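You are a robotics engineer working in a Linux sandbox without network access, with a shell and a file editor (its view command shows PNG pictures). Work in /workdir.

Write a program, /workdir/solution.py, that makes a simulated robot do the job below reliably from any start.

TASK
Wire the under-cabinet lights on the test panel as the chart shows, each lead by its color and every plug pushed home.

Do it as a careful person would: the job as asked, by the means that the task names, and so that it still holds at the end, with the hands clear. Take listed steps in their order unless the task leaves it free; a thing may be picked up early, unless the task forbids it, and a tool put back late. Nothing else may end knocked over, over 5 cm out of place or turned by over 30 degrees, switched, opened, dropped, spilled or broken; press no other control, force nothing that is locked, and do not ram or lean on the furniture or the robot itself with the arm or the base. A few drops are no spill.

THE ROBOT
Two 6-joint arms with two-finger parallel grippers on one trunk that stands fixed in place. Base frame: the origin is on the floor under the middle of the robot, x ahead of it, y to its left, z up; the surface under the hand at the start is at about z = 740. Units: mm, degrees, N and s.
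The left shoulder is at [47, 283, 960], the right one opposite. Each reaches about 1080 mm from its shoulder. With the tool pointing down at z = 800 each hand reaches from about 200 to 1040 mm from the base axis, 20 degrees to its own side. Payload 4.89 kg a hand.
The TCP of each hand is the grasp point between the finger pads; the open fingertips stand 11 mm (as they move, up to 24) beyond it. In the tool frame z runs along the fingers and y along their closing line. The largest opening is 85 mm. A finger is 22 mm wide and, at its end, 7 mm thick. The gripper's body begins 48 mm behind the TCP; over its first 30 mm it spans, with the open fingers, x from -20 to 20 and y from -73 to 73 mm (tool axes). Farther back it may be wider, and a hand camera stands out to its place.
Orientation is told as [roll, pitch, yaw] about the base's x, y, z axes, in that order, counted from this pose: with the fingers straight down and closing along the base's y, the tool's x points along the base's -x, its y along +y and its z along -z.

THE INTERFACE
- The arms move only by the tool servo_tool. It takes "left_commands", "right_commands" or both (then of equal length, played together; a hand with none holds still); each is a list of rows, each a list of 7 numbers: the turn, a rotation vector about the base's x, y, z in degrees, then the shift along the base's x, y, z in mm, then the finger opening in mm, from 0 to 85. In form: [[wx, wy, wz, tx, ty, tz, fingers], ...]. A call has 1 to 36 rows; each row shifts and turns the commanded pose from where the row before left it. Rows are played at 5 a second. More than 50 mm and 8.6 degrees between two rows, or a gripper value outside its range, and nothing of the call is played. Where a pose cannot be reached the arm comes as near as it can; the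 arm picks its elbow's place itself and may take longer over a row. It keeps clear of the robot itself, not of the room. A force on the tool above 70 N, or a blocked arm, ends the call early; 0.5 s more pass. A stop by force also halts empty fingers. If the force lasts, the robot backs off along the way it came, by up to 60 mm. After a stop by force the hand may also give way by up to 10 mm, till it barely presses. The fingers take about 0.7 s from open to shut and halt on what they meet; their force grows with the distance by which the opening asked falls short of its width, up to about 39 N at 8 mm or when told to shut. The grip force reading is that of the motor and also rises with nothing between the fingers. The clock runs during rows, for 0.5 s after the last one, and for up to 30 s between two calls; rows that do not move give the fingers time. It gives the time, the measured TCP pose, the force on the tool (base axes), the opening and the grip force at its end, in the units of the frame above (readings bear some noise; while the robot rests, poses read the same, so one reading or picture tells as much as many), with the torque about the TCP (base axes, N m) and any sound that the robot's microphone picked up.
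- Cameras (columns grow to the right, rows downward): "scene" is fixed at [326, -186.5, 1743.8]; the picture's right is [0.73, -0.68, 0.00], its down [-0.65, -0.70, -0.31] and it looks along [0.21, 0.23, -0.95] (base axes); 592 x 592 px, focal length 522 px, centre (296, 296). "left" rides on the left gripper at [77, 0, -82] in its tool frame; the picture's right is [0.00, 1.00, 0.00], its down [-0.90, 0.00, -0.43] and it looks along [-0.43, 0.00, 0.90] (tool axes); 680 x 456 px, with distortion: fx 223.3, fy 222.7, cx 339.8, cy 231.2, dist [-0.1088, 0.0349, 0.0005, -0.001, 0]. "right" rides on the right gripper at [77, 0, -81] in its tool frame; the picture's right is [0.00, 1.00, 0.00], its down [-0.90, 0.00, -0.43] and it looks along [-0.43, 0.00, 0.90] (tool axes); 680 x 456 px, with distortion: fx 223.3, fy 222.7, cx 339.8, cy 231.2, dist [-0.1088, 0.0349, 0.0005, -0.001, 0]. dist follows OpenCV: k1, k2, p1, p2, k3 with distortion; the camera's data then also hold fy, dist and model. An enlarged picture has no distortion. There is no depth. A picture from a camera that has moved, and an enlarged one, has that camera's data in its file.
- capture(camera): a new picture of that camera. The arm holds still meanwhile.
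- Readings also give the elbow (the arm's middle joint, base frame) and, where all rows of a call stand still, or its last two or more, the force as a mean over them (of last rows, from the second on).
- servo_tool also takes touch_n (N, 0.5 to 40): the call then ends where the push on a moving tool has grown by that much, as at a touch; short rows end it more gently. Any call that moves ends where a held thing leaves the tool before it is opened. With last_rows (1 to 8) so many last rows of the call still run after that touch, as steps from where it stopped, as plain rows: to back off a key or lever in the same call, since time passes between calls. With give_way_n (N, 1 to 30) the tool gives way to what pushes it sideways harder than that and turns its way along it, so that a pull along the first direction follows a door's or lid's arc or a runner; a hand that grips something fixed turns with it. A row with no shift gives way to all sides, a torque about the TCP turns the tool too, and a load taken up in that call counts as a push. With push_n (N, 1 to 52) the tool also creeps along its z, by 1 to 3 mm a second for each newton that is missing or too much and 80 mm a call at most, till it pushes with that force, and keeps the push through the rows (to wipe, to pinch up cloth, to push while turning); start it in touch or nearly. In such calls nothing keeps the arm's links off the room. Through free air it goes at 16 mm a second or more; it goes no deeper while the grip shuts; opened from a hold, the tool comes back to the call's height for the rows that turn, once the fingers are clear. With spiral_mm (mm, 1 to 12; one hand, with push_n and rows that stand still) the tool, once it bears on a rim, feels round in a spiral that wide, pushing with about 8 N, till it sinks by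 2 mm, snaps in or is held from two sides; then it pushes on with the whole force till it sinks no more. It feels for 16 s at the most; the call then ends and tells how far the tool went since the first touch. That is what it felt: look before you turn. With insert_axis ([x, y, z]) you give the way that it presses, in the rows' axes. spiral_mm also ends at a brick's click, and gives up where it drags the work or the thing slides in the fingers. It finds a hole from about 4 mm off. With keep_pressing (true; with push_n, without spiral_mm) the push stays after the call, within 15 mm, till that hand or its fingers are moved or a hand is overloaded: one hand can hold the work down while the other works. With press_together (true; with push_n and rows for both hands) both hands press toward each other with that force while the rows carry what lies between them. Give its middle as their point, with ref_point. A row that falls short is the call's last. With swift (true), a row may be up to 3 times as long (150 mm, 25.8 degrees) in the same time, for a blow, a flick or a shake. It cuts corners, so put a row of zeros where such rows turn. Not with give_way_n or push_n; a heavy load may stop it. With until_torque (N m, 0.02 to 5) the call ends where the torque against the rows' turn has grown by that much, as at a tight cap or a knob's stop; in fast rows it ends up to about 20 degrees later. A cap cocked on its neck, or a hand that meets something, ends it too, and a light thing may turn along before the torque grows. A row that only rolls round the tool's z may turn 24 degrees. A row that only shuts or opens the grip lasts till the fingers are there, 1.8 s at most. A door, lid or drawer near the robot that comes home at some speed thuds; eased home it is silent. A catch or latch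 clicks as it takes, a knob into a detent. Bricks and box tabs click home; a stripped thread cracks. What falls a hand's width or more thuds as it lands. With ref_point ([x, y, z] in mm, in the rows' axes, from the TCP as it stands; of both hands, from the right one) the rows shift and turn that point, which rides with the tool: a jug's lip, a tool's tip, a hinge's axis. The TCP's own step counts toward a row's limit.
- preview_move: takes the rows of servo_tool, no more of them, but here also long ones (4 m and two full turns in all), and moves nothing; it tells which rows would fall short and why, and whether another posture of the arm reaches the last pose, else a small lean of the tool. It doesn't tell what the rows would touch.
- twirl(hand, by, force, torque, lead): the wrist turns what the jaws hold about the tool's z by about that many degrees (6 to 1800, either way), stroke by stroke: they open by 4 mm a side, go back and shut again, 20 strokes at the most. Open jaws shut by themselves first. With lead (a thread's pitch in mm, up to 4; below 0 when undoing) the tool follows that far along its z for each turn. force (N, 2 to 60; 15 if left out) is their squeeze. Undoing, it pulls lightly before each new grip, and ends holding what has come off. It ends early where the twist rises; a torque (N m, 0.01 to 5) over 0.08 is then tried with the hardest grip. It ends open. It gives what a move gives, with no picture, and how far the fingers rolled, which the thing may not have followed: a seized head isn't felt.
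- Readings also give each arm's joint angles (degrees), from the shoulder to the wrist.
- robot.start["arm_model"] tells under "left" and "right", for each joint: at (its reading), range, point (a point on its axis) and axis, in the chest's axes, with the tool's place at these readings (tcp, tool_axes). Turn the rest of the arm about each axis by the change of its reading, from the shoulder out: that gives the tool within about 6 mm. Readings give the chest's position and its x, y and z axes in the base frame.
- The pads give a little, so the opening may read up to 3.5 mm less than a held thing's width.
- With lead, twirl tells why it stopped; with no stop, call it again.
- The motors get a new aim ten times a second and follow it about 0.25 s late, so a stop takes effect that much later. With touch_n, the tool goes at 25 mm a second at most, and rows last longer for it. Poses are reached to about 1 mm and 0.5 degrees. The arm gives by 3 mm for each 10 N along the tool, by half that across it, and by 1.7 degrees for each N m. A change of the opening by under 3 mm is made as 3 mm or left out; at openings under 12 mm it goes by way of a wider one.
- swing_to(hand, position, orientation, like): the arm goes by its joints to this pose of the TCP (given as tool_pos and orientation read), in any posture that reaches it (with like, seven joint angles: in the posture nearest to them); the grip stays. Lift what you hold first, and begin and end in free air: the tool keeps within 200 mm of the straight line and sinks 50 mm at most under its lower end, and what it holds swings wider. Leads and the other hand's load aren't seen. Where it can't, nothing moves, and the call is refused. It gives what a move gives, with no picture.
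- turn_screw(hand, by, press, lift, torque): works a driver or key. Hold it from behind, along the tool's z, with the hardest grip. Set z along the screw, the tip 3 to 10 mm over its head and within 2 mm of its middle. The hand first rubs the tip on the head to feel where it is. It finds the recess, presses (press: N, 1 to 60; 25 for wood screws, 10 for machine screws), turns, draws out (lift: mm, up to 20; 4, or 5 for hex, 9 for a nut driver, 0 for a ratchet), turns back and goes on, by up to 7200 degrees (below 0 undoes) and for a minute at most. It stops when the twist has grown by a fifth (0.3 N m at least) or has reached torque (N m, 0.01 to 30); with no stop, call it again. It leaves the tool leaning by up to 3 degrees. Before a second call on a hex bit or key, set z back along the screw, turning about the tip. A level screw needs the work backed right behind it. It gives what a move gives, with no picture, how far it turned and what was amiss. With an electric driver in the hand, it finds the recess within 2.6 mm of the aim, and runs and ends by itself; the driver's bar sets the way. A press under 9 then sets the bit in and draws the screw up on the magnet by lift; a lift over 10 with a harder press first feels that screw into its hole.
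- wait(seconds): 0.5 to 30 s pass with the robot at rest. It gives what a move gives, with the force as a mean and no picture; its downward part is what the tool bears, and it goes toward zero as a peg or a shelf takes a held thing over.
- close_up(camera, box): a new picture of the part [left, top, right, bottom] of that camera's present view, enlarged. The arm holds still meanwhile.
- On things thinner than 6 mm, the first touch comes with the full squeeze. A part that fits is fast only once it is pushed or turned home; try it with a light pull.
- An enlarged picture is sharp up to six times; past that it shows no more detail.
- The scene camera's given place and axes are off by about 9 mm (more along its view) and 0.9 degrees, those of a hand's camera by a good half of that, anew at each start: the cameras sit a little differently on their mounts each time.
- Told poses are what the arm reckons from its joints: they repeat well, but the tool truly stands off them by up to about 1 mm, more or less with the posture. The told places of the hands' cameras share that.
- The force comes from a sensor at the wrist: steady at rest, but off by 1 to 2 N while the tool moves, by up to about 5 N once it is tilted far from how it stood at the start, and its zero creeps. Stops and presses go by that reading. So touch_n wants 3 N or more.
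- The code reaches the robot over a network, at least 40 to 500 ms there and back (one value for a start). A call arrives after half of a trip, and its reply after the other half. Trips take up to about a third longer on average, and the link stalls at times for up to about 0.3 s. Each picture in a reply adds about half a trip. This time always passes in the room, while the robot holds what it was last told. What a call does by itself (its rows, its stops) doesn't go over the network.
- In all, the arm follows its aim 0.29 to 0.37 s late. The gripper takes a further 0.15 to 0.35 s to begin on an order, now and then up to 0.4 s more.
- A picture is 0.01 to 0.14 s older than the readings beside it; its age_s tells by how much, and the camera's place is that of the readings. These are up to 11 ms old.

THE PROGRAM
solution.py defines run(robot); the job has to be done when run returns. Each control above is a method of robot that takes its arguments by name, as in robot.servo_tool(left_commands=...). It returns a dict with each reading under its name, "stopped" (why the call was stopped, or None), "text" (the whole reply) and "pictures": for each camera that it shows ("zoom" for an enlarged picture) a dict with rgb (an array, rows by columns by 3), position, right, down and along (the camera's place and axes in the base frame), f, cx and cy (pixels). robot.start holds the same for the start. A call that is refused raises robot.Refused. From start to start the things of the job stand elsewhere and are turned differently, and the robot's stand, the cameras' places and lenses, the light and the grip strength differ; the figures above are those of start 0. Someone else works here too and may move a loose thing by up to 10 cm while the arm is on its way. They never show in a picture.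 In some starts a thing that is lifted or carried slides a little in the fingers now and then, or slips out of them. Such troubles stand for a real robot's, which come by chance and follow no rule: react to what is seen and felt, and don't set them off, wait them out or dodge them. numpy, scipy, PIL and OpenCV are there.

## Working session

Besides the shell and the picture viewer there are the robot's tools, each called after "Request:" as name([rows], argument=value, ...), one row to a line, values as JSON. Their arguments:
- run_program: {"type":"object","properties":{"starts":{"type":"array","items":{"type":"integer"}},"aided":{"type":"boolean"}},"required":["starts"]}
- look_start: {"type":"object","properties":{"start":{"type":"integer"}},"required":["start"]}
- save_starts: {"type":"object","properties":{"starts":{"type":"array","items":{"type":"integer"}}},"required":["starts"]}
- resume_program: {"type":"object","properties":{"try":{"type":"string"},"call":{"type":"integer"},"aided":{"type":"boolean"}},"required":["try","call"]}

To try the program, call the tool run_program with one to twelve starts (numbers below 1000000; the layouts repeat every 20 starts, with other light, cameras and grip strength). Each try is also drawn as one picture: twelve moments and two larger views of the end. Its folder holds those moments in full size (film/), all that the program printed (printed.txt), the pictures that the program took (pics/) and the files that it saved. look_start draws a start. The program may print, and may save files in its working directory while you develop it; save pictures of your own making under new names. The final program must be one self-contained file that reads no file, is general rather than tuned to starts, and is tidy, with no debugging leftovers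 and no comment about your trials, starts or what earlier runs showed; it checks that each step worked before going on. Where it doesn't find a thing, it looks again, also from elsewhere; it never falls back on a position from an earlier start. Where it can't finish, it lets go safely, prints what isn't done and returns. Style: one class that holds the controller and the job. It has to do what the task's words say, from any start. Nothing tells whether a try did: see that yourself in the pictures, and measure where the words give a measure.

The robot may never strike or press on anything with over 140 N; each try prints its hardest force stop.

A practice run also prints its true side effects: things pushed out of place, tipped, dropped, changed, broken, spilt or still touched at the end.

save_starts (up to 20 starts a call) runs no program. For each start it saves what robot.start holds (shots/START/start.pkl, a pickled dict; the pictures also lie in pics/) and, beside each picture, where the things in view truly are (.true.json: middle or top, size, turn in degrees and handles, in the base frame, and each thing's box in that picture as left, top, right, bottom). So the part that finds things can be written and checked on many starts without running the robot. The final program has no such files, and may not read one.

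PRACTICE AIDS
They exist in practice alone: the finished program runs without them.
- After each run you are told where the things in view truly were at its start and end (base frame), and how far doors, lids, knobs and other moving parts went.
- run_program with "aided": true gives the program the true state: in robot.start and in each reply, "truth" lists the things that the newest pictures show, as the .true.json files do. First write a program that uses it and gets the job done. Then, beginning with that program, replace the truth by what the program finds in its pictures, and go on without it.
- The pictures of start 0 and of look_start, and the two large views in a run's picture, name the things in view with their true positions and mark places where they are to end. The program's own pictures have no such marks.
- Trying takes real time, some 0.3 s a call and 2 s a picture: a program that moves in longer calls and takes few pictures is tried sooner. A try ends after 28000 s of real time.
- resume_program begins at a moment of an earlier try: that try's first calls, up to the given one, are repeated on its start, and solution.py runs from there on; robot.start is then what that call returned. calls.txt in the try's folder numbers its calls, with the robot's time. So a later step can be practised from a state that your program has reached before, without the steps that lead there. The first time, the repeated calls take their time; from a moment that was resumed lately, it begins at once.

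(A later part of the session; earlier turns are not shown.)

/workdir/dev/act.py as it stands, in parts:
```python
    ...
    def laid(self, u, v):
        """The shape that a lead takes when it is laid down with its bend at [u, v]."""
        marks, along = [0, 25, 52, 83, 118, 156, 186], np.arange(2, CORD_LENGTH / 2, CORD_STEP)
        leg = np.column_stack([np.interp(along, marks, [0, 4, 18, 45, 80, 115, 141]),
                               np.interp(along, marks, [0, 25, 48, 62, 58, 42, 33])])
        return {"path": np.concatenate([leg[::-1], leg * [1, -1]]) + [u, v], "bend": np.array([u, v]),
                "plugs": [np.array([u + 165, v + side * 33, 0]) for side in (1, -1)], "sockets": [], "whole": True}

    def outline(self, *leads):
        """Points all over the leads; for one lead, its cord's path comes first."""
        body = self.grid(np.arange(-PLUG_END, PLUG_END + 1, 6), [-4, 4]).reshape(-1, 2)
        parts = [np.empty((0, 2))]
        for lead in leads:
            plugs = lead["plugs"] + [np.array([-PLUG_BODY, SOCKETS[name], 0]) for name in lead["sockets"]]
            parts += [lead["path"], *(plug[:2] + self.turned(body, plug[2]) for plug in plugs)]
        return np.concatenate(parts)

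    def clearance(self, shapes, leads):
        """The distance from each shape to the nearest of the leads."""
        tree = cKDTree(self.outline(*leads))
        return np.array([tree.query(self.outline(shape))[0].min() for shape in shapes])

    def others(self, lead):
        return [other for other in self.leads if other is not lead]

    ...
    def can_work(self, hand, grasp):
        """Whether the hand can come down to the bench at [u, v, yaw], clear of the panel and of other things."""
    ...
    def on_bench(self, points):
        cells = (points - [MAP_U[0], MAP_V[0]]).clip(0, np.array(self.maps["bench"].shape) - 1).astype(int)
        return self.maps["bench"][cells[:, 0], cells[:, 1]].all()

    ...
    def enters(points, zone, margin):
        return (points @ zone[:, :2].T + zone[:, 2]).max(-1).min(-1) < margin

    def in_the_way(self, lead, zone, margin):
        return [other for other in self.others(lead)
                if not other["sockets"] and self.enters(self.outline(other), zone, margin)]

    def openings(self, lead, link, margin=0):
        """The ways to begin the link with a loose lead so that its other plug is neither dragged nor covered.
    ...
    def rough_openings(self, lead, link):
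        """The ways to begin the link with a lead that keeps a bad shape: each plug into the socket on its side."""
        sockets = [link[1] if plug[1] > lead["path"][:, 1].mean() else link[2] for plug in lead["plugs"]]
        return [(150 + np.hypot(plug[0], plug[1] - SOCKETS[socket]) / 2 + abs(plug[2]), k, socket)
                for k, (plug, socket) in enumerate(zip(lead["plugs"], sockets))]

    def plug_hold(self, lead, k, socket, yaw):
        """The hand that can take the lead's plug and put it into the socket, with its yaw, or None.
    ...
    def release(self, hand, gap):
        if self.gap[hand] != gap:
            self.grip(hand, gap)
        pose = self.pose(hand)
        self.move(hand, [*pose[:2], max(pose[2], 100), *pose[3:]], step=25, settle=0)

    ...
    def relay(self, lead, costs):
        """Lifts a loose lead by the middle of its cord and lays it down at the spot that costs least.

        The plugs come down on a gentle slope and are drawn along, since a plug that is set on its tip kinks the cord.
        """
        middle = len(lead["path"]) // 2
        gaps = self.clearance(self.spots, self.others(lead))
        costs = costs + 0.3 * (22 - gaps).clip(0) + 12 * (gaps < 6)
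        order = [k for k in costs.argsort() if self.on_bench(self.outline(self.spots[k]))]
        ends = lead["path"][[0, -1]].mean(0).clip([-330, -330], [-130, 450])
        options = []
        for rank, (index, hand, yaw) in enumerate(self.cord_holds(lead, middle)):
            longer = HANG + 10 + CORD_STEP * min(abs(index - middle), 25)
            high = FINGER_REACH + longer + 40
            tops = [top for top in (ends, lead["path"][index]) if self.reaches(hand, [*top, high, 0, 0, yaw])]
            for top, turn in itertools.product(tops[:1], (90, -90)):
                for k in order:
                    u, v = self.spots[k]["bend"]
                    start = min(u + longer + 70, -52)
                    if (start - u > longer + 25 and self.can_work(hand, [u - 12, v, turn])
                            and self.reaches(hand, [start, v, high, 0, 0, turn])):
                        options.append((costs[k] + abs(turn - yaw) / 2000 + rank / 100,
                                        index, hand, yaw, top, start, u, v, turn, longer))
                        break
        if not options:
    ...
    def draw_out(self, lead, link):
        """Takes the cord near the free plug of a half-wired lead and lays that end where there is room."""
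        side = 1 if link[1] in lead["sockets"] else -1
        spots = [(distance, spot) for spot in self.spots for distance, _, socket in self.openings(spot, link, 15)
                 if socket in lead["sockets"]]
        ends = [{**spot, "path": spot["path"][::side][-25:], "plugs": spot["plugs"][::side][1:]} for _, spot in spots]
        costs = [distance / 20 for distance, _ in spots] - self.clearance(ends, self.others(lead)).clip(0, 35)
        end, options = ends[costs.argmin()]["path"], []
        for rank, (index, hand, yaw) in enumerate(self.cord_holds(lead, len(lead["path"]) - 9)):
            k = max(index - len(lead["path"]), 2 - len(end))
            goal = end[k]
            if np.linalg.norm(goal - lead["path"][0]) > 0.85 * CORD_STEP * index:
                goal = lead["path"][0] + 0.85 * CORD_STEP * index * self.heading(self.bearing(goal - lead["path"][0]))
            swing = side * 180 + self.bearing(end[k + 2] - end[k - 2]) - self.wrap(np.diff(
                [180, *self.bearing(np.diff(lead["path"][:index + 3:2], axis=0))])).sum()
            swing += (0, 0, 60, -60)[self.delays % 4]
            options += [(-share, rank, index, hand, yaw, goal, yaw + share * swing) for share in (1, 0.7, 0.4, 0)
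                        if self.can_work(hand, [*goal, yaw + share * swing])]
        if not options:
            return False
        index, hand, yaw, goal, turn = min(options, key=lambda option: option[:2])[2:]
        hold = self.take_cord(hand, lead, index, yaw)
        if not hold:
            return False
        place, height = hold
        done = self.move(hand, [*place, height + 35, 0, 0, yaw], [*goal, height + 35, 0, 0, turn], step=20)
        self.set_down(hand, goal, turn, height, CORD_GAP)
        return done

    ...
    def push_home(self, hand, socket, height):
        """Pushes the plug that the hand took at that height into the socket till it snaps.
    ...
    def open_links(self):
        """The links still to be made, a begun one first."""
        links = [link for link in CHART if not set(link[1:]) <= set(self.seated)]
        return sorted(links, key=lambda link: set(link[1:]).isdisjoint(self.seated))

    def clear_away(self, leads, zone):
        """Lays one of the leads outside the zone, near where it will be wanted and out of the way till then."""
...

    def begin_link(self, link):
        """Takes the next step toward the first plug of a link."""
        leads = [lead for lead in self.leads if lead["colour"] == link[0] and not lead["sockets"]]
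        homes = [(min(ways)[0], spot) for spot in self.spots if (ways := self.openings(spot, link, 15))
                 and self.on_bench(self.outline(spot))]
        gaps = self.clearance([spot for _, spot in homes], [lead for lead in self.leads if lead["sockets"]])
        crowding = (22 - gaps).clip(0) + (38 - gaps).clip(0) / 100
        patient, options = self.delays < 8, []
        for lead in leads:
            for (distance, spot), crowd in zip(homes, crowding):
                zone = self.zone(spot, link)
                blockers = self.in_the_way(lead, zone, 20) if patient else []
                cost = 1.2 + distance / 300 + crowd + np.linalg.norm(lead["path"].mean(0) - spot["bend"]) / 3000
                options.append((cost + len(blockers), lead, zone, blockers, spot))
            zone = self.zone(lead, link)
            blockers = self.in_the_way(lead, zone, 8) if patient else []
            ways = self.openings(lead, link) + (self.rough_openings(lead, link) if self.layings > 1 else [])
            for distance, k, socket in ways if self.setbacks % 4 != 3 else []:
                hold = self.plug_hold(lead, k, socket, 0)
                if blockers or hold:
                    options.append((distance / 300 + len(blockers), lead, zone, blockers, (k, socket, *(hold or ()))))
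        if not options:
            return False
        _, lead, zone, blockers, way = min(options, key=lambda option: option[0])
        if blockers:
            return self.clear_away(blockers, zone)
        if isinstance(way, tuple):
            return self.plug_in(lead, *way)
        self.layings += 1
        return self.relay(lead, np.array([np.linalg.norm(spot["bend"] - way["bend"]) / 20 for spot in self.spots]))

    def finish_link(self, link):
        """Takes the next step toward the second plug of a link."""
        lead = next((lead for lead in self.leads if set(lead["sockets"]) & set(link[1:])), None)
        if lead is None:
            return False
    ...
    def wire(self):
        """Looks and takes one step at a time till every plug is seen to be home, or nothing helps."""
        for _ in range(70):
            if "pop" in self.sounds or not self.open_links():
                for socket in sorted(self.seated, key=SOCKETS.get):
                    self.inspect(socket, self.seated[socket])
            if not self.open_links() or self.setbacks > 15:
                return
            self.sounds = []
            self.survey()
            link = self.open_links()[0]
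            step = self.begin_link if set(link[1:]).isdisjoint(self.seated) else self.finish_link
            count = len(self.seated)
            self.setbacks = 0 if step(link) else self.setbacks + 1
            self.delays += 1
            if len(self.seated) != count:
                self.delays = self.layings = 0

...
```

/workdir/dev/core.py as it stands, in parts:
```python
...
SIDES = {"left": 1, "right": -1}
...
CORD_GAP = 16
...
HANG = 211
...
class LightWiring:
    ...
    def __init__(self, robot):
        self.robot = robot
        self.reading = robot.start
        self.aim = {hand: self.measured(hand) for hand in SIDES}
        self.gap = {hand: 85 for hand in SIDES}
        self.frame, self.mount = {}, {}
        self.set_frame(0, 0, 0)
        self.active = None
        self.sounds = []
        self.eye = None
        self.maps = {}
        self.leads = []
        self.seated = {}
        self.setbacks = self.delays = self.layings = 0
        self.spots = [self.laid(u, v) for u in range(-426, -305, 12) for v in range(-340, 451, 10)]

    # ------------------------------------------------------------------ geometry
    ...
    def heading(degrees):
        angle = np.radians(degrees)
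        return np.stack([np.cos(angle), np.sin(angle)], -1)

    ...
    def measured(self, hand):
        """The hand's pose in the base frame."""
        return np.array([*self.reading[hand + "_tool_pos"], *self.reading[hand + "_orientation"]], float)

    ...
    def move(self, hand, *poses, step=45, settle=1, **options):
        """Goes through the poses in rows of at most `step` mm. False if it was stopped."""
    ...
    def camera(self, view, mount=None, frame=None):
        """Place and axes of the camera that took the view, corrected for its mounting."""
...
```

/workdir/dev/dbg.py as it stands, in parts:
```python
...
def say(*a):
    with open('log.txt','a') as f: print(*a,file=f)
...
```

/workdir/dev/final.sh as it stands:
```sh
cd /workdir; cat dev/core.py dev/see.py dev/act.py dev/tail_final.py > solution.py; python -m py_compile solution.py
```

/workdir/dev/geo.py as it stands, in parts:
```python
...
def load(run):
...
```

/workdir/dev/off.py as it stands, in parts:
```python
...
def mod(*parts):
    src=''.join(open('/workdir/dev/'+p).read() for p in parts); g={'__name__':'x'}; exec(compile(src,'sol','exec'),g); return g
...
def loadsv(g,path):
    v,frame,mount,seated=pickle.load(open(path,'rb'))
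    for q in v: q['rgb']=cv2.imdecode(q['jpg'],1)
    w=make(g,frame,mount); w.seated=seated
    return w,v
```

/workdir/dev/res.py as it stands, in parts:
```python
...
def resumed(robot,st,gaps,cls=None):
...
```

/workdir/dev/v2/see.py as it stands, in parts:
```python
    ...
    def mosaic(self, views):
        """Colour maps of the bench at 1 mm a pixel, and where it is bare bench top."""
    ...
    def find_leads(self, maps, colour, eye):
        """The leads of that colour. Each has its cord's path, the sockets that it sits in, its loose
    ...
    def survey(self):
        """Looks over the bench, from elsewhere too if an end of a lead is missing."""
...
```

View /tmp/m.png

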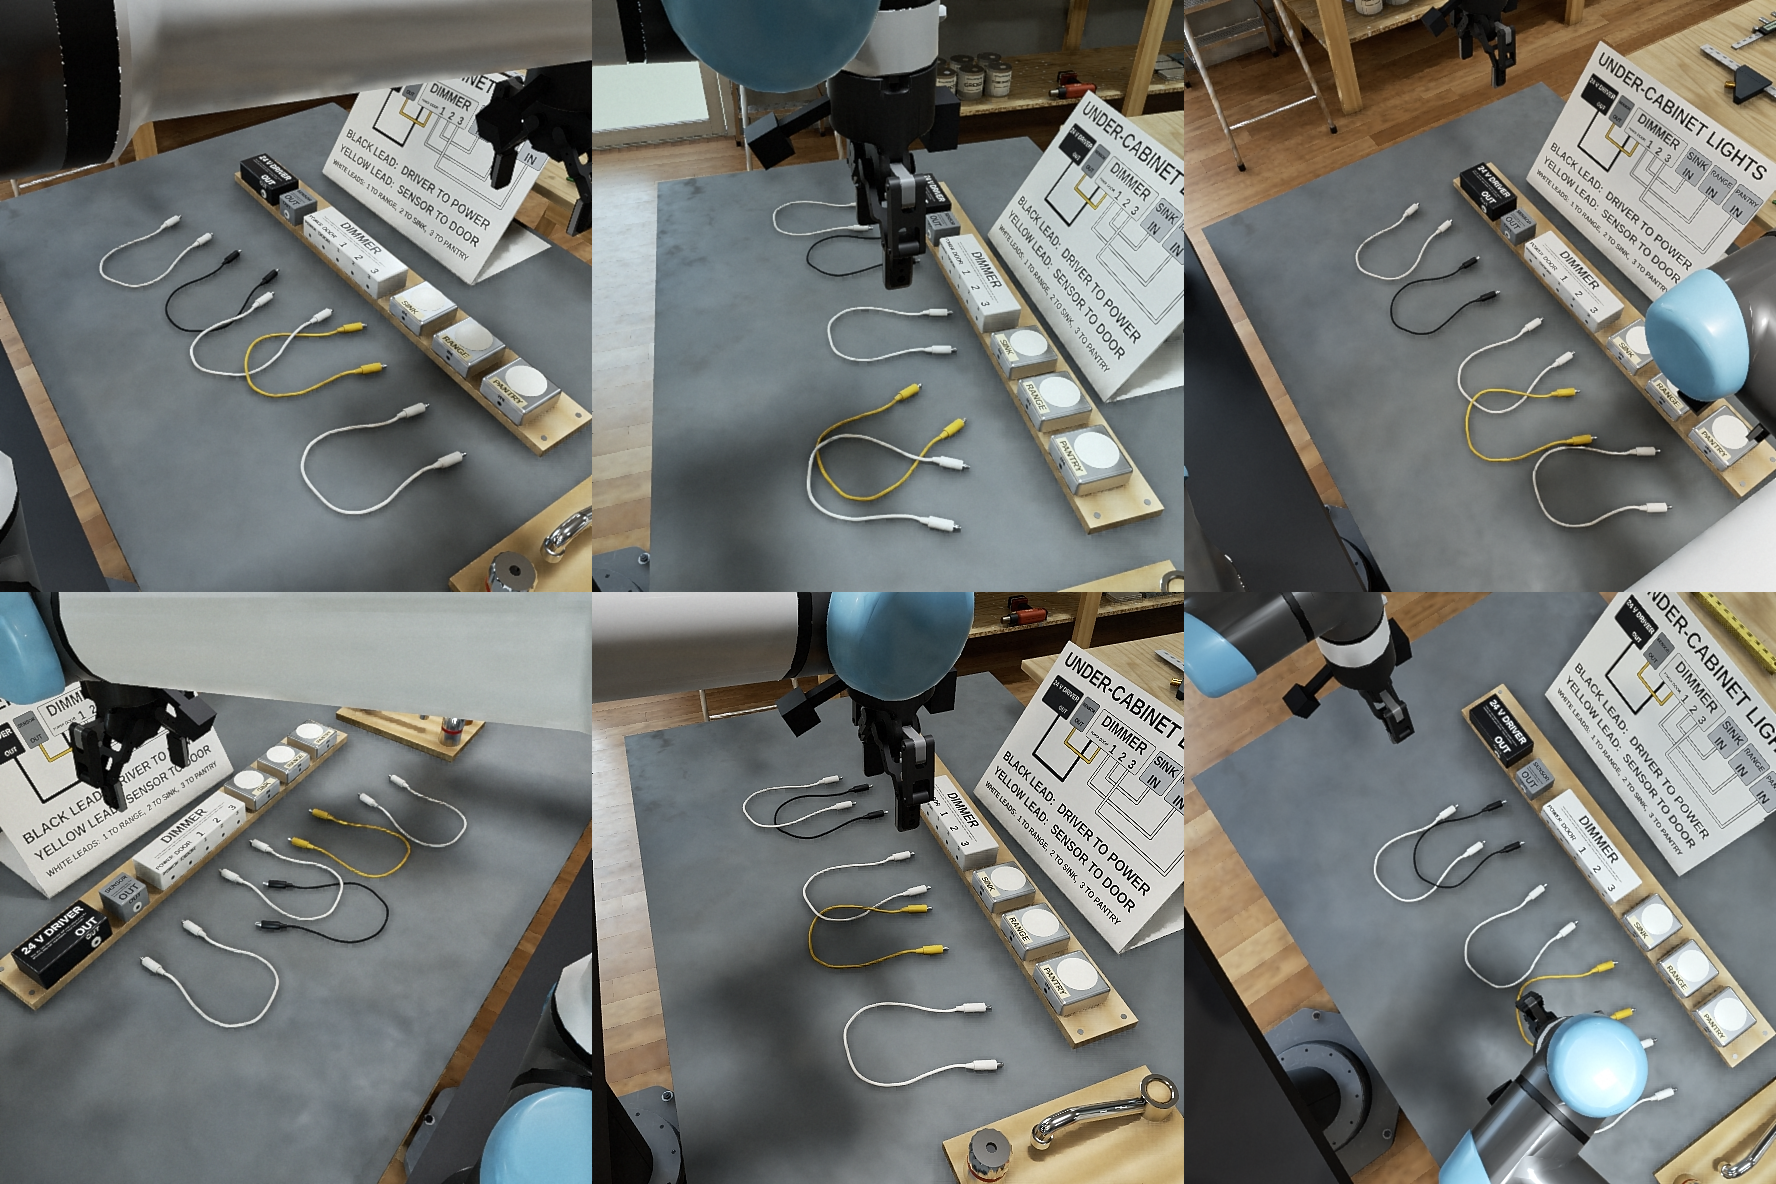

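```bash
cd /workdir && python - <<'E'
import re
s=open('dev/act.py').read()
def method(name,new):
    global s
    m=re.search(r'    def '+name+r'\(.*?(?=\n    def |\n    @static|\n    # ---|\Z)',s,re.S)
    s=s[:m.start()]+new.strip('\n')+'\n'+s[m.end():]
def sub(a,b):
    global s
    assert s.count(a)==1,a
    s=s.replace(a,b)
sub('''    def outline(self, *leads):''','''    def find_spots(self):
        """The shapes of a lead at all the spots on the bench where a hand can lay it down and take it up again."""
        spots = [self.laid(u, v) for u in range(-426, -305, 12) for v in range(-360, 451, 10)
                 if any(self.can_work(hand, [u - 12, v, yaw]) for hand in SIDES for yaw in (90, -90))]
        return [spot for spot in spots if self.on_bench(self.outline(spot))]

    def outline(self, *leads):''')
sub('''        order = [k for k in costs.argsort() if self.on_bench(self.outline(self.spots[k]))]
''','')
sub("for k in order:","for k in costs.argsort():")
method('begin_link','''
    def begin_link(self, link):
        """Takes the next step toward the first plug of a link: makes room, lays its lead ready or plugs it in."""
        outlines = np.array([self.outline(spot) for spot in self.spots])
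        vacant = {id(lead): outlines[self.clearance(self.spots, self.others(lead)) > 15] for lead in self.leads}
        homes = [(min(ways)[0], spot) for spot in self.spots if (ways := self.openings(spot, link, 15))]
        gaps = self.clearance([spot for _, spot in homes], [lead for lead in self.leads if lead["sockets"]])
        crowding = (22 - gaps).clip(0) + (38 - gaps).clip(0) / 100
        options = []

        def offer(cost, lead, shape, margin, way):
            zone = self.zone(shape, link)
            blockers = self.in_the_way(lead, zone, margin) if self.delays < 8 else []
            cost += sum(1 + 3 * self.enters(vacant[id(other)], zone, 20).all() for other in blockers)
            if blockers or way:
                options.append((cost, lead, zone, blockers, way))

        for lead in (lead for lead in self.leads if lead["colour"] == link[0] and not lead["sockets"]):
            for (distance, spot), crowd in zip(homes, crowding):
                detour = np.linalg.norm(lead["path"].mean(0) - spot["bend"])
                offer(1.2 + distance / 300 + crowd + detour / 3000, lead, spot, 20, spot)
            ways = self.openings(lead, link) + (self.rough_openings(lead, link) if self.layings > 1 else [])
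            for distance, k, socket in ways if self.setbacks % 4 != 3 else []:
                hold = self.plug_hold(lead, k, socket, 0)
                offer(distance / 300, lead, lead, 8, hold and (k, socket, *hold))
        if not options:
            return False
        _, lead, zone, blockers, way = min(options, key=lambda option: option[0])
        if blockers:
            return self.clear_away(blockers, zone)
        if isinstance(way, tuple):
            return self.plug_in(lead, *way)
        self.layings += 1
        return self.relay(lead, np.array([np.linalg.norm(spot["bend"] - way["bend"]) / 20 for spot in self.spots]))
''')
sub('''            self.survey()
''','''            self.survey()
            self.spots = self.find_spots() or self.spots
''')
sub('''                 if socket in lead["sockets"]]
''','''                 if socket in lead["sockets"]]
        if not spots:
            return False
''')
open('dev/act.py','w').write(s)
s=open('dev/core.py').read()
sub("        self.spots = [self.laid(u, v) for u in range(-426, -305, 12) for v in range(-340, 451, 10)]\n","        self.spots = [self.laid(-306, 0)]\n")
open('dev/core.py','w').write(s)
E
cat > dev/t7.py <<'E'
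# crude planner test: saved surveys (mixed), motions replaced by their ideal results
import sys,glob; sys.path.insert(0,'dev')
from off import *
from multiprocessing import Pool
g=mod('core.py','see.py','act.py'); L=g['LightWiring']; S=g['SOCKETS']
class R: pass
class F(L):
    def take_cord(s,hand,lead,index,yaw):
        fr=sys._getframe(1); LL=fr.f_locals
        if fr.f_code.co_name=='relay':
            u,v=LL['u'],LL['v']; new={**s.laid(u+s.rng.normal(-3,3),v+s.rng.normal(0,4)),'colour':lead['colour']}
            c=s.clearance([new],s.others(lead))[0]
            s.out.append(f"{'H' if sys._getframe(2).f_code.co_name=='begin_link' else 'R'}{lead['colour'][0]}({u},{v})"+('*' if c<5 else '')+(f"o{index-LL['middle']}" if abs(index-LL['middle'])>3 else ''))
        else:
            s.out.append('DRAW'); p=lead['path']; d=LL['goal']-p[index]; w=(np.arange(len(p))/index).clip(0,1)[:,None]
            new={**lead,'path':p+w*d,'plugs':[q+[*d,0] for q in lead['plugs']]}
        s.leads=s.others(lead)+[new]; s.active=hand; s.ok=True
    def plug_in(s,lead,k,socket,hand,yaw):
        s.out.append(socket)
        s.seated[socket]=lead['colour']; rear=np.array([-38,S[socket]])
        if lead['sockets']:
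            a,b=S[lead['sockets'][0]],S[socket]; d=.44*np.sqrt(376**2-(a-b)**2); t=np.linspace(0,np.pi,94)
            new={**lead,'path':np.c_[-38-d*np.sin(t),a+(b-a)*(1-np.cos(t))/2],'sockets':lead['sockets']+[socket],'plugs':[]}
        else:
            p=lead['path'][::-1] if k else lead['path']; w=(1-np.arange(len(p))/50).clip(0)[:,None]
            new={**lead,'path':p+w*(rear-p[0]),'sockets':[socket],'plugs':[lead['plugs'][1-k]]}
        s.leads=[l for l in s.leads if l is not lead]+[new]; s.ok=True; s.active=hand
try: BASE=pickle.load(open('/tmp/base20.pkl','rb'))
except Exception:
    BASE={}
    for f in glob.glob('runs/008_start[35]/sv01.pkl')+glob.glob('runs/009*/sv01.pkl')+glob.glob('runs/010*/sv01.pkl'):
        w,v=loadsv(g,f); n=int(f.split('start')[1].split('/')[0])%20; eye=w.camera(v[0])[0]; m=w.mosaic(v)
        leads=sorted((l for c in g['COLOURS'] for l in w.find_leads(m,c,eye)),key=lambda l:(l['colour'],l['path'][:,1].mean()))
        st=pickle.load(open(f'shots/{n}/start.pkl','rb')); st.pop('pictures')
        BASE[n]=(w.frame,m['bench'],leads,st)
    pickle.dump(BASE,open('/tmp/base20.pkl','wb'))
def one(n):
    rng=np.random.default_rng(n); frame,bench,leads,st=BASE[n%20]; r=R(); r.start=st
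    if n>=20: leads=[BASE[rng.integers(20)][2][k] for k in range(5)]
    w=F(r); w.frame=frame; w.maps={'bench':bench}; w.leads=leads; w.out=[]; w.rng=rng; w.spots=w.find_spots()
    for _ in range(35):
        if not w.open_links(): break
        link=w.open_links()[0]; w.ok=False; c=len(w.seated)
        (w.begin_link if set(link[1:]).isdisjoint(w.seated) else w.finish_link)(link)
        w.setbacks=0 if w.ok else w.setbacks+1; w.delays+=1
        if not w.ok: w.out.append('!')
        if len(w.seated)!=c: w.delays=w.layings=0
    return f"{n} x{w.frame['left'][0]:.0f} n{len(w.out)-len(w.seated)} "+' '.join(w.out)
if __name__=='__main__':
    with Pool(2) as p:
        for o in p.imap(one,range(*map(int,sys.argv[1:3]))): print(o,flush=True)
E
export OMP_NUM_THREADS=1; time python dev/t7.py 0 100 > /tmp/t7.txt; head -20 /tmp/t7.txt; awk '{print $3}' /tmp/t7.txt | sort | uniq -c; awk '{n=substr($3,2)+0; if(n>9||/\*|!|DRAW/)print}' /tmp/t7.txt
```

```text
Still running in the background as job /tmp/bash_jobs.1000/01f1a06a8d42 (pid 4248).
```

```bash
cat /tmp/bash_jobs.1000/01f1a06a8d42/stdout /tmp/bash_jobs.1000/01f1a06a8d42/stderr | cut -c1-330
```

```text
0 x669 n6 Ry(-306,280) PANTRY 3 Hw(-306,-30) 1 RANGE Hw(-354,0) 2 SINK Rb(-306,430) Hy(-306,180) SENSOR DOOR Hb(-306,260) DRIVER POWER
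1 x720 n6 Rw(-330,-10) Ry(-342,400)o5 PANTRY 3 1 RANGE Hw(-354,0) 2 SINK Rb(-426,20) Hy(-306,180) SENSOR DOOR Hb(-306,260) DRIVER POWER
2 x669 n7 Rw(-306,300) Ry(-342,440) PANTRY 3 Rb(-414,-230) Hw(-306,20) 1 RANGE Hw(-354,0) 2 SINK Hy(-306,180) SENSOR DOOR Hb(-306,260) DRIVER POWER
3 x670 n6 Rw(-330,-10) Ry(-306,300) PANTRY 3 1 RANGE Hw(-366,-10) 2 SINK Rb(-306,450) Hy(-306,180) SENSOR DOOR Hb(-306,260) DRIVER POWER
4 x668 n6 Rw(-342,-20) Ry(-318,240) PANTRY 3 1 RANGE Hw(-366,-20) 2 SINK Rb(-306,390) Hy(-306,180) SENSOR DOOR Hb(-306,260) DRIVER POWER
5 x770 n7 Ry(-414,80) Rw(-426,-150) 3 PANTRY Hw(-330,-50) 1 RANGE Hw(-378,-210) SINK 2 Rb(-306,340) Hy(-306,180) SENSOR DOOR Hb(-306,260) DRIVER POWER
6 x770 n6 Rw(-342,-30) Ry(-306,430) PANTRY 3 1 RANGE Hw(-366,-30) 2 SINK Rb(-426,20) Hy(-306,180) SENSOR DOOR Hb(-306,260) DRIVER POWER
7 x670 n6 Rw(-306,10) Ry(-318,300) PANTRY 3 1 RANGE Hw(-402,0)o-41 2 SINK Rb(-306,450) Hy(-306,180) SENSOR DOOR Hb(-306,260) DRIVER POWER
8 x669 n6 Ry(-306,390) PANTRY 3 Hw(-306,-30) 1 RANGE Hw(-366,-20) 2 SINK Rb(-426,20) Hy(-306,180) SENSOR DOOR Hb(-306,260) DRIVER POWER
9 x670 n8 Rw(-306,350) Ry(-378,-70) PANTRY 3 Rb(-414,-230) Ry(-330,-360) Hw(-306,20) 1 RANGE Hw(-354,0) 2 SINK Hy(-306,60) DOOR SENSOR Hb(-402,100) POWER DRIVER
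10 x669 n6 Ry(-306,320) Rw(-306,10) PANTRY 3 1 RANGE Hw(-354,0) 2 SINK Rb(-426,20) Hy(-306,180) SENSOR DOOR Hb(-306,260) DRIVER POWER
11 x669 n6 Rw(-390,-270) Ry(-318,450) 3 PANTRY RANGE 1 Hw(-366,-20) 2 SINK Rb(-426,20) Hy(-306,180) SENSOR DOOR Hb(-306,260) DRIVER POWER
12 x720 n7 Rw(-414,-270) Ry(-366,310) 3 PANTRY Hw(-306,0) 1 RANGE Hw(-378,-210) SINK 2 Rb(-306,450) Hy(-306,180) SENSOR DOOR Hb(-306,260) DRIVER POWER
13 x670 n8 Rw(-306,390) Ry(-426,140) PANTRY 3 Rb(-414,-230) Hw(-306,20) 1 RANGE Hw(-354,0) 2 SINK Hy(-306,180) SENSOR DOOR Hb(-402,100) Hb(-306,260) DRIVER POWER
14 x670 n6 Rw(-306,400) Ry(-426,-230) 3 PANTRY Hw(-306,-20) 1 RANGE Hw(-366,-10) 2 SINK Rb(-306,240) Hy(-306,60) DOOR SENSOR DRIVER POWER
15 x670 n7 Rw(-318,0) Ry(-306,410) Hw(-306,-360) PANTRY 3 1 RANGE Hw(-354,0) 2 SINK Rb(-426,20) Hy(-306,180) SENSOR DOOR Hb(-306,260) DRIVER POWER
16 x770 n6 Rw(-306,10) Ry(-306,300) PANTRY 3 1 RANGE Hw(-354,0) 2 SINK Rb(-390,430) Hy(-306,180) SENSOR DOOR Hb(-306,260) DRIVER POWER
17 x720 n7 Rw(-378,180) Ry(-390,450) PANTRY 3 Rb(-414,-230) Hw(-306,20) 1 RANGE Hw(-354,0) 2 SINK Hy(-306,180) SENSOR DOOR Hb(-306,260) DRIVER POWER
18 x720 n7 Rw(-366,-350) Ry(-390,360) Rw(-378,-60) PANTRY 3 Rb(-366,-310) 1 RANGE Hw(-354,0) 2 SINK Hy(-306,180) SENSOR DOOR Hb(-306,230) DRIVER POWER
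19 x719 n8 Rb(-330,440) Rw(-354,90) Ry(-426,-290) Hw(-306,-60) 3 PANTRY Hw(-306,20) 1 RANGE Hw(-354,0) 2 SINK Hy(-306,60) DOOR SENSOR Hb(-306,260) DRIVER POWER
     48 n6
     31 n7
     18 n8
      3 n9

real	14m33.350s
user	26m37.531s
sys	0m3.408s
```

```bash
cd /workdir && grep -o '^[0-9]* x[0-9]*\|[RH].([-0-9,]*)o[-0-9]*' /tmp/t7.txt | grep -B1 ')o' | grep -v '^--' | paste -s | fold -w 200; python - <<'E'
import pickle,numpy as np
B=pickle.load(open('/tmp/base20.pkl','rb'))
for n in sorted(B):
    f,b,L,st=B[n]; out=[]
    for l in L:
        m=l['path'][len(l['path'])//2]+f['left'][:2]
        d=min(np.linalg.norm(m-(np.add(st['chest position'],st['arm_model'][h]['point'][0]))[:2]) for h in('left','right'))
        out.append(round(d))
    print(n,f['left'][:2].round(),out,np.add(st['chest position'],st['arm_model']['left']['point'][0]).round())
E
grep RELAY runs/009_start27/log.txt; python - <<'E'
import pickle
st=pickle.load(open('/workdir/shots/7/start.pkl','rb')); print(st['arm_model']['left'])
E
```

```text
1 x720	Ry(-342,400)o5	7 x670	Hw(-402,0)o-41	22 x669	Hw(-354,0)o-7	26 x770	Rw(-390,-70)o-4	36 x770	Hw(-402,0)o-41	48 x669	Rw(-426,-150)o16	55 x670	Rw(-426,-140)o-6	63 x670	Rw(-378,
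-70)o-6	67 x670	Hw(-366,0)o15	69 x670	Hw(-354,0)o8	80 x669	Hw(-378,-280)o15	90 x669	Rw(-378,-70)o-9	97 x720	Rw(-414,-160)o-5	99 x719	Rw(-414,-140)o5
0 [669.  40.] [456, 424, 514, 426, 494] [ 60. 420. 960.]
1 [720.  90.] [416, 440, 518, 395, 496] [ 60. 420. 960.]
2 [669. 140.] [467, 402, 505, 377, 510] [ 60. 420. 960.]
3 [670. -10.] [497, 388, 482, 453, 376] [ 60. 420. 960.]
4 [668.  40.] [460, 334, 536, 482, 441] [ 60. 420. 960.]
5 [770.  91.] [515, 491, 605, 451, 497] [ 60. 420. 960.]
6 [770.  89.] [498, 426, 576, 383, 607] [ 60. 420. 960.]
7 [670.  90.] [413, 430, 493, 404, 500] [ 60. 420. 960.]
8 [669.  39.] [449, 311, 520, 394, 484] [ 60. 420. 960.]
9 [670.  40.] [486, 384, 507, 348, 516] [ 60. 420. 960.]
10 [669.  39.] [454, 400, 532, 395, 440] [ 60. 420. 960.]
11 [669.  40.] [450, 328, 521, 334, 507] [ 60. 420. 960.]
12 [720.  89.] [456, 437, 574, 394, 538] [ 60. 420. 960.]
13 [670.  41.] [518, 418, 544, 372, 440] [ 60. 420. 960.]
14 [670.  40.] [426, 434, 536, 379, 481] [ 60. 420. 960.]
15 [670.  40.] [419, 371, 544, 346, 481] [ 60. 420. 960.]
16 [770.  41.] [530, 465, 609, 463, 555] [ 60. 420. 960.]
17 [720.  89.] [439, 400, 581, 369, 549] [ 60. 420. 960.]
18 [720. -60.] [567, 450, 550, 460, 453] [ 60. 420. 960.]
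19 [719.  90.] [501, 441, 558, 426, 524] [ 60. 420. 960.]
73 RELAY white [-261.  -17.] 0 left -80 to [-270, 10] -90 0.02
113 RELAY yellow [-221. -194.] 0 left -101 to [-318, 300] -90 0.98
322 RELAY white [-113.  130.] -42 left -171 to [-390, -10] -90 2.44
367 RELAY white [-278. -101.] 0 left -179 to [-342, -20] -90 0.04
488 RELAY black [-224.  181.] 0 left -113 to [-270, 440] -90 1.02
543 RELAY yellow [-313.  299.] 0 left -98 to [-270, 160] -90 0.0
707 RELAY black [-277.  431.] 1 left 94 to [-270, 240] 90 0.0
{'at': [5.2, -3.74, 0.0, 103.87, 100.13, 89.98, 5.2], 'range': [[-170.0, 170.0], [-95.0, 112.0], [0.0, 0.0], [2.0, 164.0], [-66.0, 273.0], [-170.0, 170.0], [-175.0, 175.0]], 'point': [[60.0, 420.0, 0.0], [47.5, 282.6, 0.0], [47.5, 282.6, 0.0], [31.7, 415.5, 424.1], [416.1, 380.6, 355.2], [404.6, 254.1, 355.2], [504.2, 245.0, 255.2]], 'axis': [[0.0, 0.0, -1.0], [0.0906, 0.9959, 0.0], [0.0, 0.0, 0.0], [0.0906, 0.9959, 0.0], [-0.0906, -0.9959, 0.0], [0.9959, -0.0906, 0.0001], [-0.0001, 0.0004, 1.0]], 'slides': [False, False, False, False, False, False, False], 'tcp': [504.2, 245.0, 113.2], 'tool_axes': [[-1.0, -0.0001, -0.0001], [-0.0001, 1.0, -0.0004], [0.0001, -0.0004, -1.0]]}
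```

```bash
cd /workdir && cat > dev/tail_e1.py <<'E'

def run(robot):
    w=resumed(robot,'/workdir/runs/010_start28/st11.pkl',{'left':0,'right':22})
    u,v,height,longer,turn=-306,180,25.4,221,-90; start=-52; shorter=2*HANG-longer
    lay = [[u + 0.92 * shorter * (1 - sin), v, height + 1.5 + shorter * cos, 0, 0, turn] for cos, sin in w.heading(np.arange(0, 91, 15))]
    w.move('left',[start,v,height+longer+40,0,0,turn],step=25,settle=3)
    w.move('left',[start, v, height + longer + 10, 0, 0, turn], *lay, step=18)
    w.release('left',CORD_GAP)
    w.wire()
E
cat dev/core.py dev/see.py dev/act.py dev/dbg.py dev/res.py dev/tail_e1.py > solution.py; python -m py_compile solution.py
```

```text
(no output)
```

Request:
resume_program(try="010_start28", call=276)

```text
start 28: the program ran to its end; ended at 697 s after 140 calls; force stops 0; side effects: none; picture: runs/012_start28/film.png
truly, at the start (base frame, mm): white link lead middle [503.0, 303.0, 742.0]; white barrel plug middle [618.0, 316.0, 746.0], turned -104.0 degrees; white barrel plug middle [597.0, 235.0, 746.0], turned -104.0 degrees; black link lead middle [483.0, 146.0, 743.0]; black barrel plug middle [593.0, 183.0, 746.0], turned -93.0 degrees; black barrel plug middle [589.0, 100.0, 746.0], turned -93.0 degrees; white link lead middle [498.0, 76.0, 742.0]; white barrel plug middle [597.0, 136.0, 746.0], turned -80.0 degrees; white barrel plug middle [612.0, 54.0, 746.0], turned -80.0 degrees; yellow link lead middle [433.0, -50.0, 742.0]; yellow barrel plug middle [540.0, -6.0, 746.0], turned -89.0 degrees; yellow barrel plug middle [542.0, -90.0, 746.0], turned -89.0 degrees; white link lead middle [426.0, -343.0, 742.0]; white barrel plug middle [511.0, -265.0, 746.0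], turned -69.0 degrees; white barrel plug middle [541.0, -343.0, 746.0], turned -69.0 degrees; hot handle middle [494.0, -490.0, 787.0], turned -90.0 degrees
truly, at the end (base frame, mm): white link lead middle [549.0, -61.0, 754.0]; white barrel plug middle [656.0, 0.0, 770.0], turned -90.0 degrees; white barrel plug middle [656.0, -125.0, 770.0], turned -90.0 degrees; black link lead middle [550.0, 199.0, 755.0]; black barrel plug middle [656.0, 275.0, 770.0], turned -90.0 degrees; black barrel plug middle [656.0, 120.0, 770.0], turned -90.0 degrees; white link lead middle [565.0, -90.0, 753.0]; white barrel plug middle [656.0, 40.0, 770.0], turned -90.0 degrees; white barrel plug middle [656.0, -220.0, 770.0], turned -90.0 degrees; yellow link lead middle [548.0, 141.0, 753.0]; yellow barrel plug middle [656.0, 195.0, 770.0], turned -90.0 degrees; yellow barrel plug middle [656.0, 80.0, 770.0], turned -90.0 degrees; white link lead middle [569.0, -178.0, 753.0]; white barrel plug middle [656.0, -40.0, 770.0], turned -90.0 degrees; white barrel plug middle [656.0, -315.0, 770.0], turned -90.0 degrees; hot handle middle [494.0, -490.0, 787.0], turned -90.0 degrees
```

```bash
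cd /workdir && cut -c1-210 runs/012_start28/log.txt | sed -e 's/w [0-9]>[A-Z]* c[0-9]* \[\] | //g' | sed -n 1,75p
```

```text
  475 l n4 [-52.3, 180.2, 286.4, -0.2, -0.3, -90.1] [0.5, 0.2, 1.0] gap 1.5 e0.3  
  480 l n26 [-306.1, 179.9, 27.0, -0.3, -0.3, -90.1] [0.0, 0.2, 0.7] gap 0.0 e0.1  
  482 l n3 [-306.0, 179.9, 27.0, -0.3, -0.3, -90.1] [0.2, 0.7, 1.0] gap 16.0 e0.1  
  484 l n3 [-306.0, 179.9, 100.8, -0.4, -0.3, -90.1] [0.6, 0.3, 0.5] gap 16.0 e0.8  
  488 l n15 [-149.4, -20.3, 489.8, -0.2, 0.1, -0.0] [0.2, 0.2, 0.6] gap 16.0 e0.7  
488 SURVEY 1 sb0 d0 l0 y  c2 [[-135, 207, -3], [-137, 150, 5]] | b  c3 [[-249, 55, -13], [-247, -11, -13]]
488 PLUG yellow [-135.  207.   -3.] -3 left SENSOR
  497 l n12 [-134.9, 207.0, 110.1, 0.0, 0.2, -3.0] [0.2, 0.6, 0.7] gap 22.0 e0.4  
497 plug [-134.5  206.8   -3. ] [-134.3  207.6   -4. ] 0.94
  498 l n4 [-138.8, 207.6, 35.5, -0.1, -0.3, -3.9] [0.3, 0.3, 1.0] gap 22.0 e0.8  
  501 l n13 [-138.7, 207.5, 24.2, -0.1, -0.3, -3.9] [0.3, 0.5, 1.0] gap 22.0 e12.2 {'touch_n': 3} stopped in row 8 (left hand): the force on the tool changed by as much as was asked; the commanded pose now lies
  502 l n2 [-137.6, 208.2, 25.2, 0.3, 0.0, -3.9] [0.3, 0.1, 0.7] gap 22.0 e0.7  
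  504 l n3 [-137.6, 208.2, 25.2, 0.3, 0.0, -3.9] [0.3, 0.1, 0.5] gap 12.3 e0.7  
  507 l n12 [-38.5, 155.5, 48.7, 0.1, 0.0, -0.3] [0.4, 0.2, 0.8] gap 12.3 e0.9  
  509 l n5 [-30.5, 155.2, 49.0, 0.2, -0.1, -0.3] [-0.2, 0.5, 0.3] gap 12.3 e0.6  
  512 l n15 [-15.7, 155.1, 48.8, 0.2, 0.7, -0.2] [-16.0, 1.2, 3.9] gap 12.3 e4.2 {'touch_n': 20} heard: snap 
  514 l n3 [-15.8, 155.2, 48.7, 0.2, 0.3, -0.2] [-4.4, 0.5, -1.1] gap 12.3 e1.4  
  515 l n3 [-15.9, 155.2, 48.6, 0.1, 0.1, -0.3] [0.3, 0.0, -2.5] gap 12.3 e1.3  
  516 l n3 [-15.9, 155.2, 48.6, 0.1, 0.0, -0.2] [-0.2, 0.1, 0.5] gap 12.3 e0.7  
  518 l n18 [-15.9, 155.2, 48.6, 0.2, -0.1, -0.3] [0.1, 0.2, 1.0] gap 12.3 e5.5 {'touch_n': 3} stopped in row 6 (left hand): the force on the tool changed by as much as was asked; the commanded pose now lies on
  519 l n2 [-15.9, 155.0, 48.6, 0.1, -0.1, 0.2] [0.2, -0.5, 0.9] gap 12.3 e0.5  
  521 l n3 [-15.9, 155.0, 48.6, 0.1, -0.1, 0.2] [-0.4, 0.1, 0.5] gap 21.7 e0.5  
  522 l n3 [-16.3, 155.1, 100.3, 0.1, -0.1, 0.2] [0.2, 0.2, 0.8] gap 21.7 e0.5  
  526 l n13 [-150.5, -19.8, 490.3, 0.0, 0.0, 0.2] [0.2, 0.7, 0.3] gap 21.7 e0.6  
526 SURVEY 2 sb0 d0 l0 y SENSOR c2 [[-103, 129, -3]] | b  c3 [[-248, -10, -11], [-249, 55, -13]]
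526 PLUG yellow [-103.  129.   -3.] -3 left DOOR
  534 l n11 [-103.0, 129.8, 110.1, -0.1, 0.0, -3.1] [0.3, 0.6, 0.6] gap 21.7 e0.7  
534 plug [-102.7  129.2   -3. ] [-102.2  129.5   -3. ] 0.93
  535 l n4 [-106.1, 129.8, 36.1, -0.1, 0.2, -2.7] [0.1, 0.2, 1.1] gap 21.7 e0.2  
  538 l n13 [-106.1, 129.5, 24.2, -0.1, 0.2, -2.6] [-0.6, 0.5, 1.7] gap 21.7 e12.2 {'touch_n': 3} stopped in row 8 (left hand): the force on the tool changed by as much as was asked; the commanded pose now lies
  539 l n2 [-106.0, 129.7, 25.3, 0.2, -0.2, -3.1] [0.0, 0.4, 0.8] gap 21.7 e0.2  
  541 l n3 [-106.1, 129.7, 25.3, 0.2, -0.2, -3.1] [-0.1, 0.5, 0.7] gap 12.3 e0.1  
  544 l n12 [-38.5, 40.3, 49.4, -0.1, -0.3, -0.4] [0.2, 0.5, 0.8] gap 12.3 e0.5  
  546 l n5 [-31.1, 40.5, 49.5, -0.1, -0.3, -0.4] [-0.4, 0.3, 0.7] gap 12.3 e0.3  
  549 l n14 [-16.0, 40.2, 48.7, 0.1, 0.4, -0.3] [-14.8, 2.8, 4.4] gap 12.3 e4.6 {'touch_n': 20} heard: snap 
  550 l n3 [-16.1, 40.3, 48.6, -0.2, 0.1, -0.5] [-4.8, -1.9, -0.6] gap 12.3 e2.1  
  552 l n3 [-16.1, 40.3, 48.6, -0.1, -0.1, -0.4] [-2.4, -0.8, -0.6] gap 12.3 e1.3  
  553 l n3 [-16.1, 40.3, 48.6, -0.1, -0.1, -0.3] [0.0, 0.5, -2.2] gap 12.3 e1.1  
  554 l n3 [-16.2, 40.3, 48.5, -0.1, -0.2, -0.3] [-0.3, 0.6, 0.6] gap 12.3 e0.5  
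  556 l n18 [-16.2, 40.3, 48.5, -0.1, -0.3, -0.4] [0.4, 0.6, 0.8] gap 12.3 e5.4 {'touch_n': 3} stopped in row 5 (left hand): the force on the tool changed by as much as was asked; the commanded pose now lies on
  557 l n2 [-16.1, 40.0, 48.6, 0.3, 0.0, 0.1] [0.1, -1.0, 0.6] gap 12.3 e0.3  
  559 l n3 [-16.1, 40.0, 48.6, 0.3, 0.0, 0.1] [0.1, 0.4, 0.6] gap 21.7 e0.3  
  560 l n3 [-16.1, 40.0, 99.7, 0.3, 0.0, 0.1] [0.6, 0.3, 1.1] gap 21.7 e0.3  
  564 l n12 [-150.6, -20.5, 491.0, 0.3, 0.0, 0.1] [-0.5, 0.2, 1.0] gap 21.7 e1.3  
564 SURVEY 3 sb0 d0 l0 y SENSOR>DOOR c2 [] | b  c3 [[-248, -10, -11], [-249, 55, -13]]
564 RELAY black [-422.   55.] 0 left -98 to [-306, 260] -90
  574 l n15 [-420.9, 56.5, 109.9, -0.3, 0.1, -97.8] [0.2, 0.3, 1.0] gap 15.6 e1.3  
  575 l n4 [-423.7, 55.5, 35.7, 0.3, 0.2, -97.8] [-0.1, 0.5, 1.2] gap 15.6 e0.7  
  577 l n13 [-423.0, 54.7, 24.4, 0.2, 0.2, -97.8] [0.3, 0.5, 1.2] gap 15.6 e12.4 {'touch_n': 3} stopped in row 8 (left hand): the force on the tool changed by as much as was asked; the commanded pose now lies o
  578 l n2 [-423.0, 56.1, 24.6, -0.1, -0.2, -97.8] [0.1, 0.0, 0.8] gap 15.6 e0.5  
  580 l n3 [-423.0, 56.2, 24.5, -0.1, -0.2, -98.3] [0.3, 0.5, 1.3] gap 2.9 e0.6  
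580 cord [-1.5  0.2]
  587 l n32 [-53.1, 260.2, 285.6, 0.1, -0.3, -89.9] [-0.1, 0.5, 0.1] gap 2.9 e1.1  
  593 l n26 [-307.1, 259.6, 26.2, 0.1, -0.3, -89.9] [0.0, 0.4, 1.1] gap 2.5 e1.1  
  595 l n3 [-307.0, 259.5, 26.2, 0.1, -0.3, -89.9] [0.1, 0.5, 0.4] gap 16.3 e1.1  
  596 l n3 [-307.9, 259.2, 100.4, 0.2, -0.3, -89.9] [0.2, 0.9, 1.0] gap 16.3 e1.0  
  600 l n15 [-151.6, -21.0, 489.7, 0.3, -0.2, 0.2] [-0.2, 0.2, 0.7] gap 16.3 e1.9  
600 SURVEY 4 sb0 d1 l1 y SENSOR>DOOR c2 [] | b  c3 [[-139, 234, 15], [-147, 293, -11]]
600 PLUG black [-147.  293.  -11.] -11 left DRIVER
  609 l n13 [-147.6, 294.1, 109.8, -0.2, 0.2, -11.2] [-0.2, 0.9, 0.7] gap 22.4 e0.8  
609 plug [-147.5  293.3  -11. ] [-147.5  296.6   -8.5] 0.85
  611 l n4 [-151.1, 296.9, 36.2, 0.1, 0.0, -8.5] [0.5, 0.6, 1.1] gap 22.4 e0.5  
  613 l n13 [-151.0, 297.2, 24.1, 0.1, 0.0, -8.5] [0.5, 0.2, 1.4] gap 22.4 e12.1 {'touch_n': 3} stopped in row 8 (left hand): the force on the tool changed by as much as was asked; the commanded pose now lies o
  614 l n2 [-151.0, 297.0, 25.1, 0.1, 0.0, -8.5] [0.2, 0.0, 1.0] gap 22.4 e0.5  
  616 l n3 [-151.0, 297.1, 25.1, -0.3, -0.4, -8.5] [-0.1, 0.2, 0.5] gap 12.3 e0.4  
  619 l n13 [-38.6, 234.8, 48.9, -0.2, 0.0, 0.2] [0.3, 0.2, 0.7] gap 12.3 e0.5  
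  621 l n5 [-31.3, 234.9, 48.6, -0.2, 0.0, 0.2] [0.2, 0.5, 0.7] gap 12.3 e0.7  
  625 l n14 [-16.2, 235.2, 49.1, -0.2, 0.5, 0.3] [-15.4, 1.7, 4.8] gap 12.3 e4.7 {'touch_n': 20} heard: snap 
  626 l n3 [-16.4, 235.2, 48.9, -0.3, 0.1, 0.2] [-2.2, -1.0, -0.7] gap 12.3 e1.6  
  627 l n3 [-16.4, 235.2, 48.9, -0.3, 0.1, 0.2] [-2.3, -0.8, -0.8] gap 12.3 e1.0  
  629 l n3 [-16.4, 235.2, 48.9, -0.3, -0.1, 0.2] [-0.1, 0.0, -2.0] gap 12.3 e0.6  
  630 l n3 [-16.5, 235.2, 48.8, -0.3, -0.1, 0.2] [-0.4, 0.6, 0.5] gap 12.3 e0.5  
  631 l n18 [-16.5, 235.2, 48.8, -0.2, -0.2, 0.3] [0.2, 0.7, 0.5] gap 12.3 e5.2 {'touch_n': 3} stopped in row 4 (left hand): the force on the tool changed by as much as was asked; the commanded pose now lies on
  632 l n2 [-16.5, 235.1, 48.9, -0.2, -0.1, 0.3] [-1.5, 3.2, 1.1] gap 12.3 e0.5  
  634 l n3 [-16.0, 234.4, 48.9, -0.1, 0.0, -0.0] [-0.3, 0.3, 0.4] gap 21.7 e0.4  
```

```bash
cd /workdir && cat > dev/tail_e2.py <<'E'

def run(robot):
    w=resumed(robot,'/workdir/runs/010_start28/st13.pkl',{'left':0,'right':22})
    w.aim['left']=w.measured('left')
    w.move('left',[-37,155,49.3,0,0,0],settle=2)
    global PUSH_U
    PUSH_U=-9.5
    ok=w.push_home('left','SENSOR',25.3); say('RESULT',ok)
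    PUSH_U=-11.5
    if ok:
        w.release('left',22); w.seated['SENSOR']='yellow'; w.wire()
E
cat dev/core.py dev/see.py dev/act.py dev/dbg.py dev/res.py dev/tail_e2.py > solution.py; python -m py_compile solution.py
```

```text
(no output)
```

Request:
resume_program(try="010_start28", call=310)

```text
start 28: the program ran to its end; ended at 741 s after 128 calls; force stops 0; side effects: none; picture: runs/013_start28/film.png
truly, at the start (base frame, mm): white link lead middle [503.0, 303.0, 742.0]; white barrel plug middle [618.0, 316.0, 746.0], turned -104.0 degrees; white barrel plug middle [597.0, 235.0, 746.0], turned -104.0 degrees; black link lead middle [483.0, 146.0, 743.0]; black barrel plug middle [593.0, 183.0, 746.0], turned -93.0 degrees; black barrel plug middle [589.0, 100.0, 746.0], turned -93.0 degrees; white link lead middle [498.0, 76.0, 742.0]; white barrel plug middle [597.0, 136.0, 746.0], turned -80.0 degrees; white barrel plug middle [612.0, 54.0, 746.0], turned -80.0 degrees; yellow link lead middle [433.0, -50.0, 742.0]; yellow barrel plug middle [540.0, -6.0, 746.0], turned -89.0 degrees; yellow barrel plug middle [542.0, -90.0, 746.0], turned -89.0 degrees; white link lead middle [426.0, -343.0, 742.0]; white barrel plug middle [511.0, -265.0, 746.0], turned -69.0 degrees; white barrel plug middle [541.0, -343.0, 746.0], turned -69.0 degrees; hot handle middle [494.0, -490.0, 787.0], turned -90.0 degrees
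truly, at the end (base frame, mm): white link lead middle [549.0, -61.0, 754.0]; white barrel plug middle [656.0, 0.0, 770.0], turned -90.0 degrees; white barrel plug middle [656.0, -125.0, 770.0], turned -90.0 degrees; black link lead middle [550.0, 199.0, 754.0]; black barrel plug middle [656.0, 275.0, 770.0], turned -90.0 degrees; black barrel plug middle [656.0, 120.0, 770.0], turned -90.0 degrees; white link lead middle [565.0, -90.0, 753.0]; white barrel plug middle [656.0, 40.0, 770.0], turned -90.0 degrees; white barrel plug middle [656.0, -220.0, 770.0], turned -90.0 degrees; yellow link lead middle [548.0, 140.0, 753.0]; yellow barrel plug middle [656.0, 195.0, 770.0], turned -90.0 degrees; yellow barrel plug middle [656.0, 80.0, 770.0], turned -90.0 degrees; white link lead middle [569.0, -178.0, 753.0]; white barrel plug middle [656.0, -40.0, 770.0], turned -90.0 degrees; white barrel plug middle [656.0, -315.0, 770.0], turned -90.0 degrees; hot handle middle [494.0, -490.0, 787.0], turned -90.0 degrees
```

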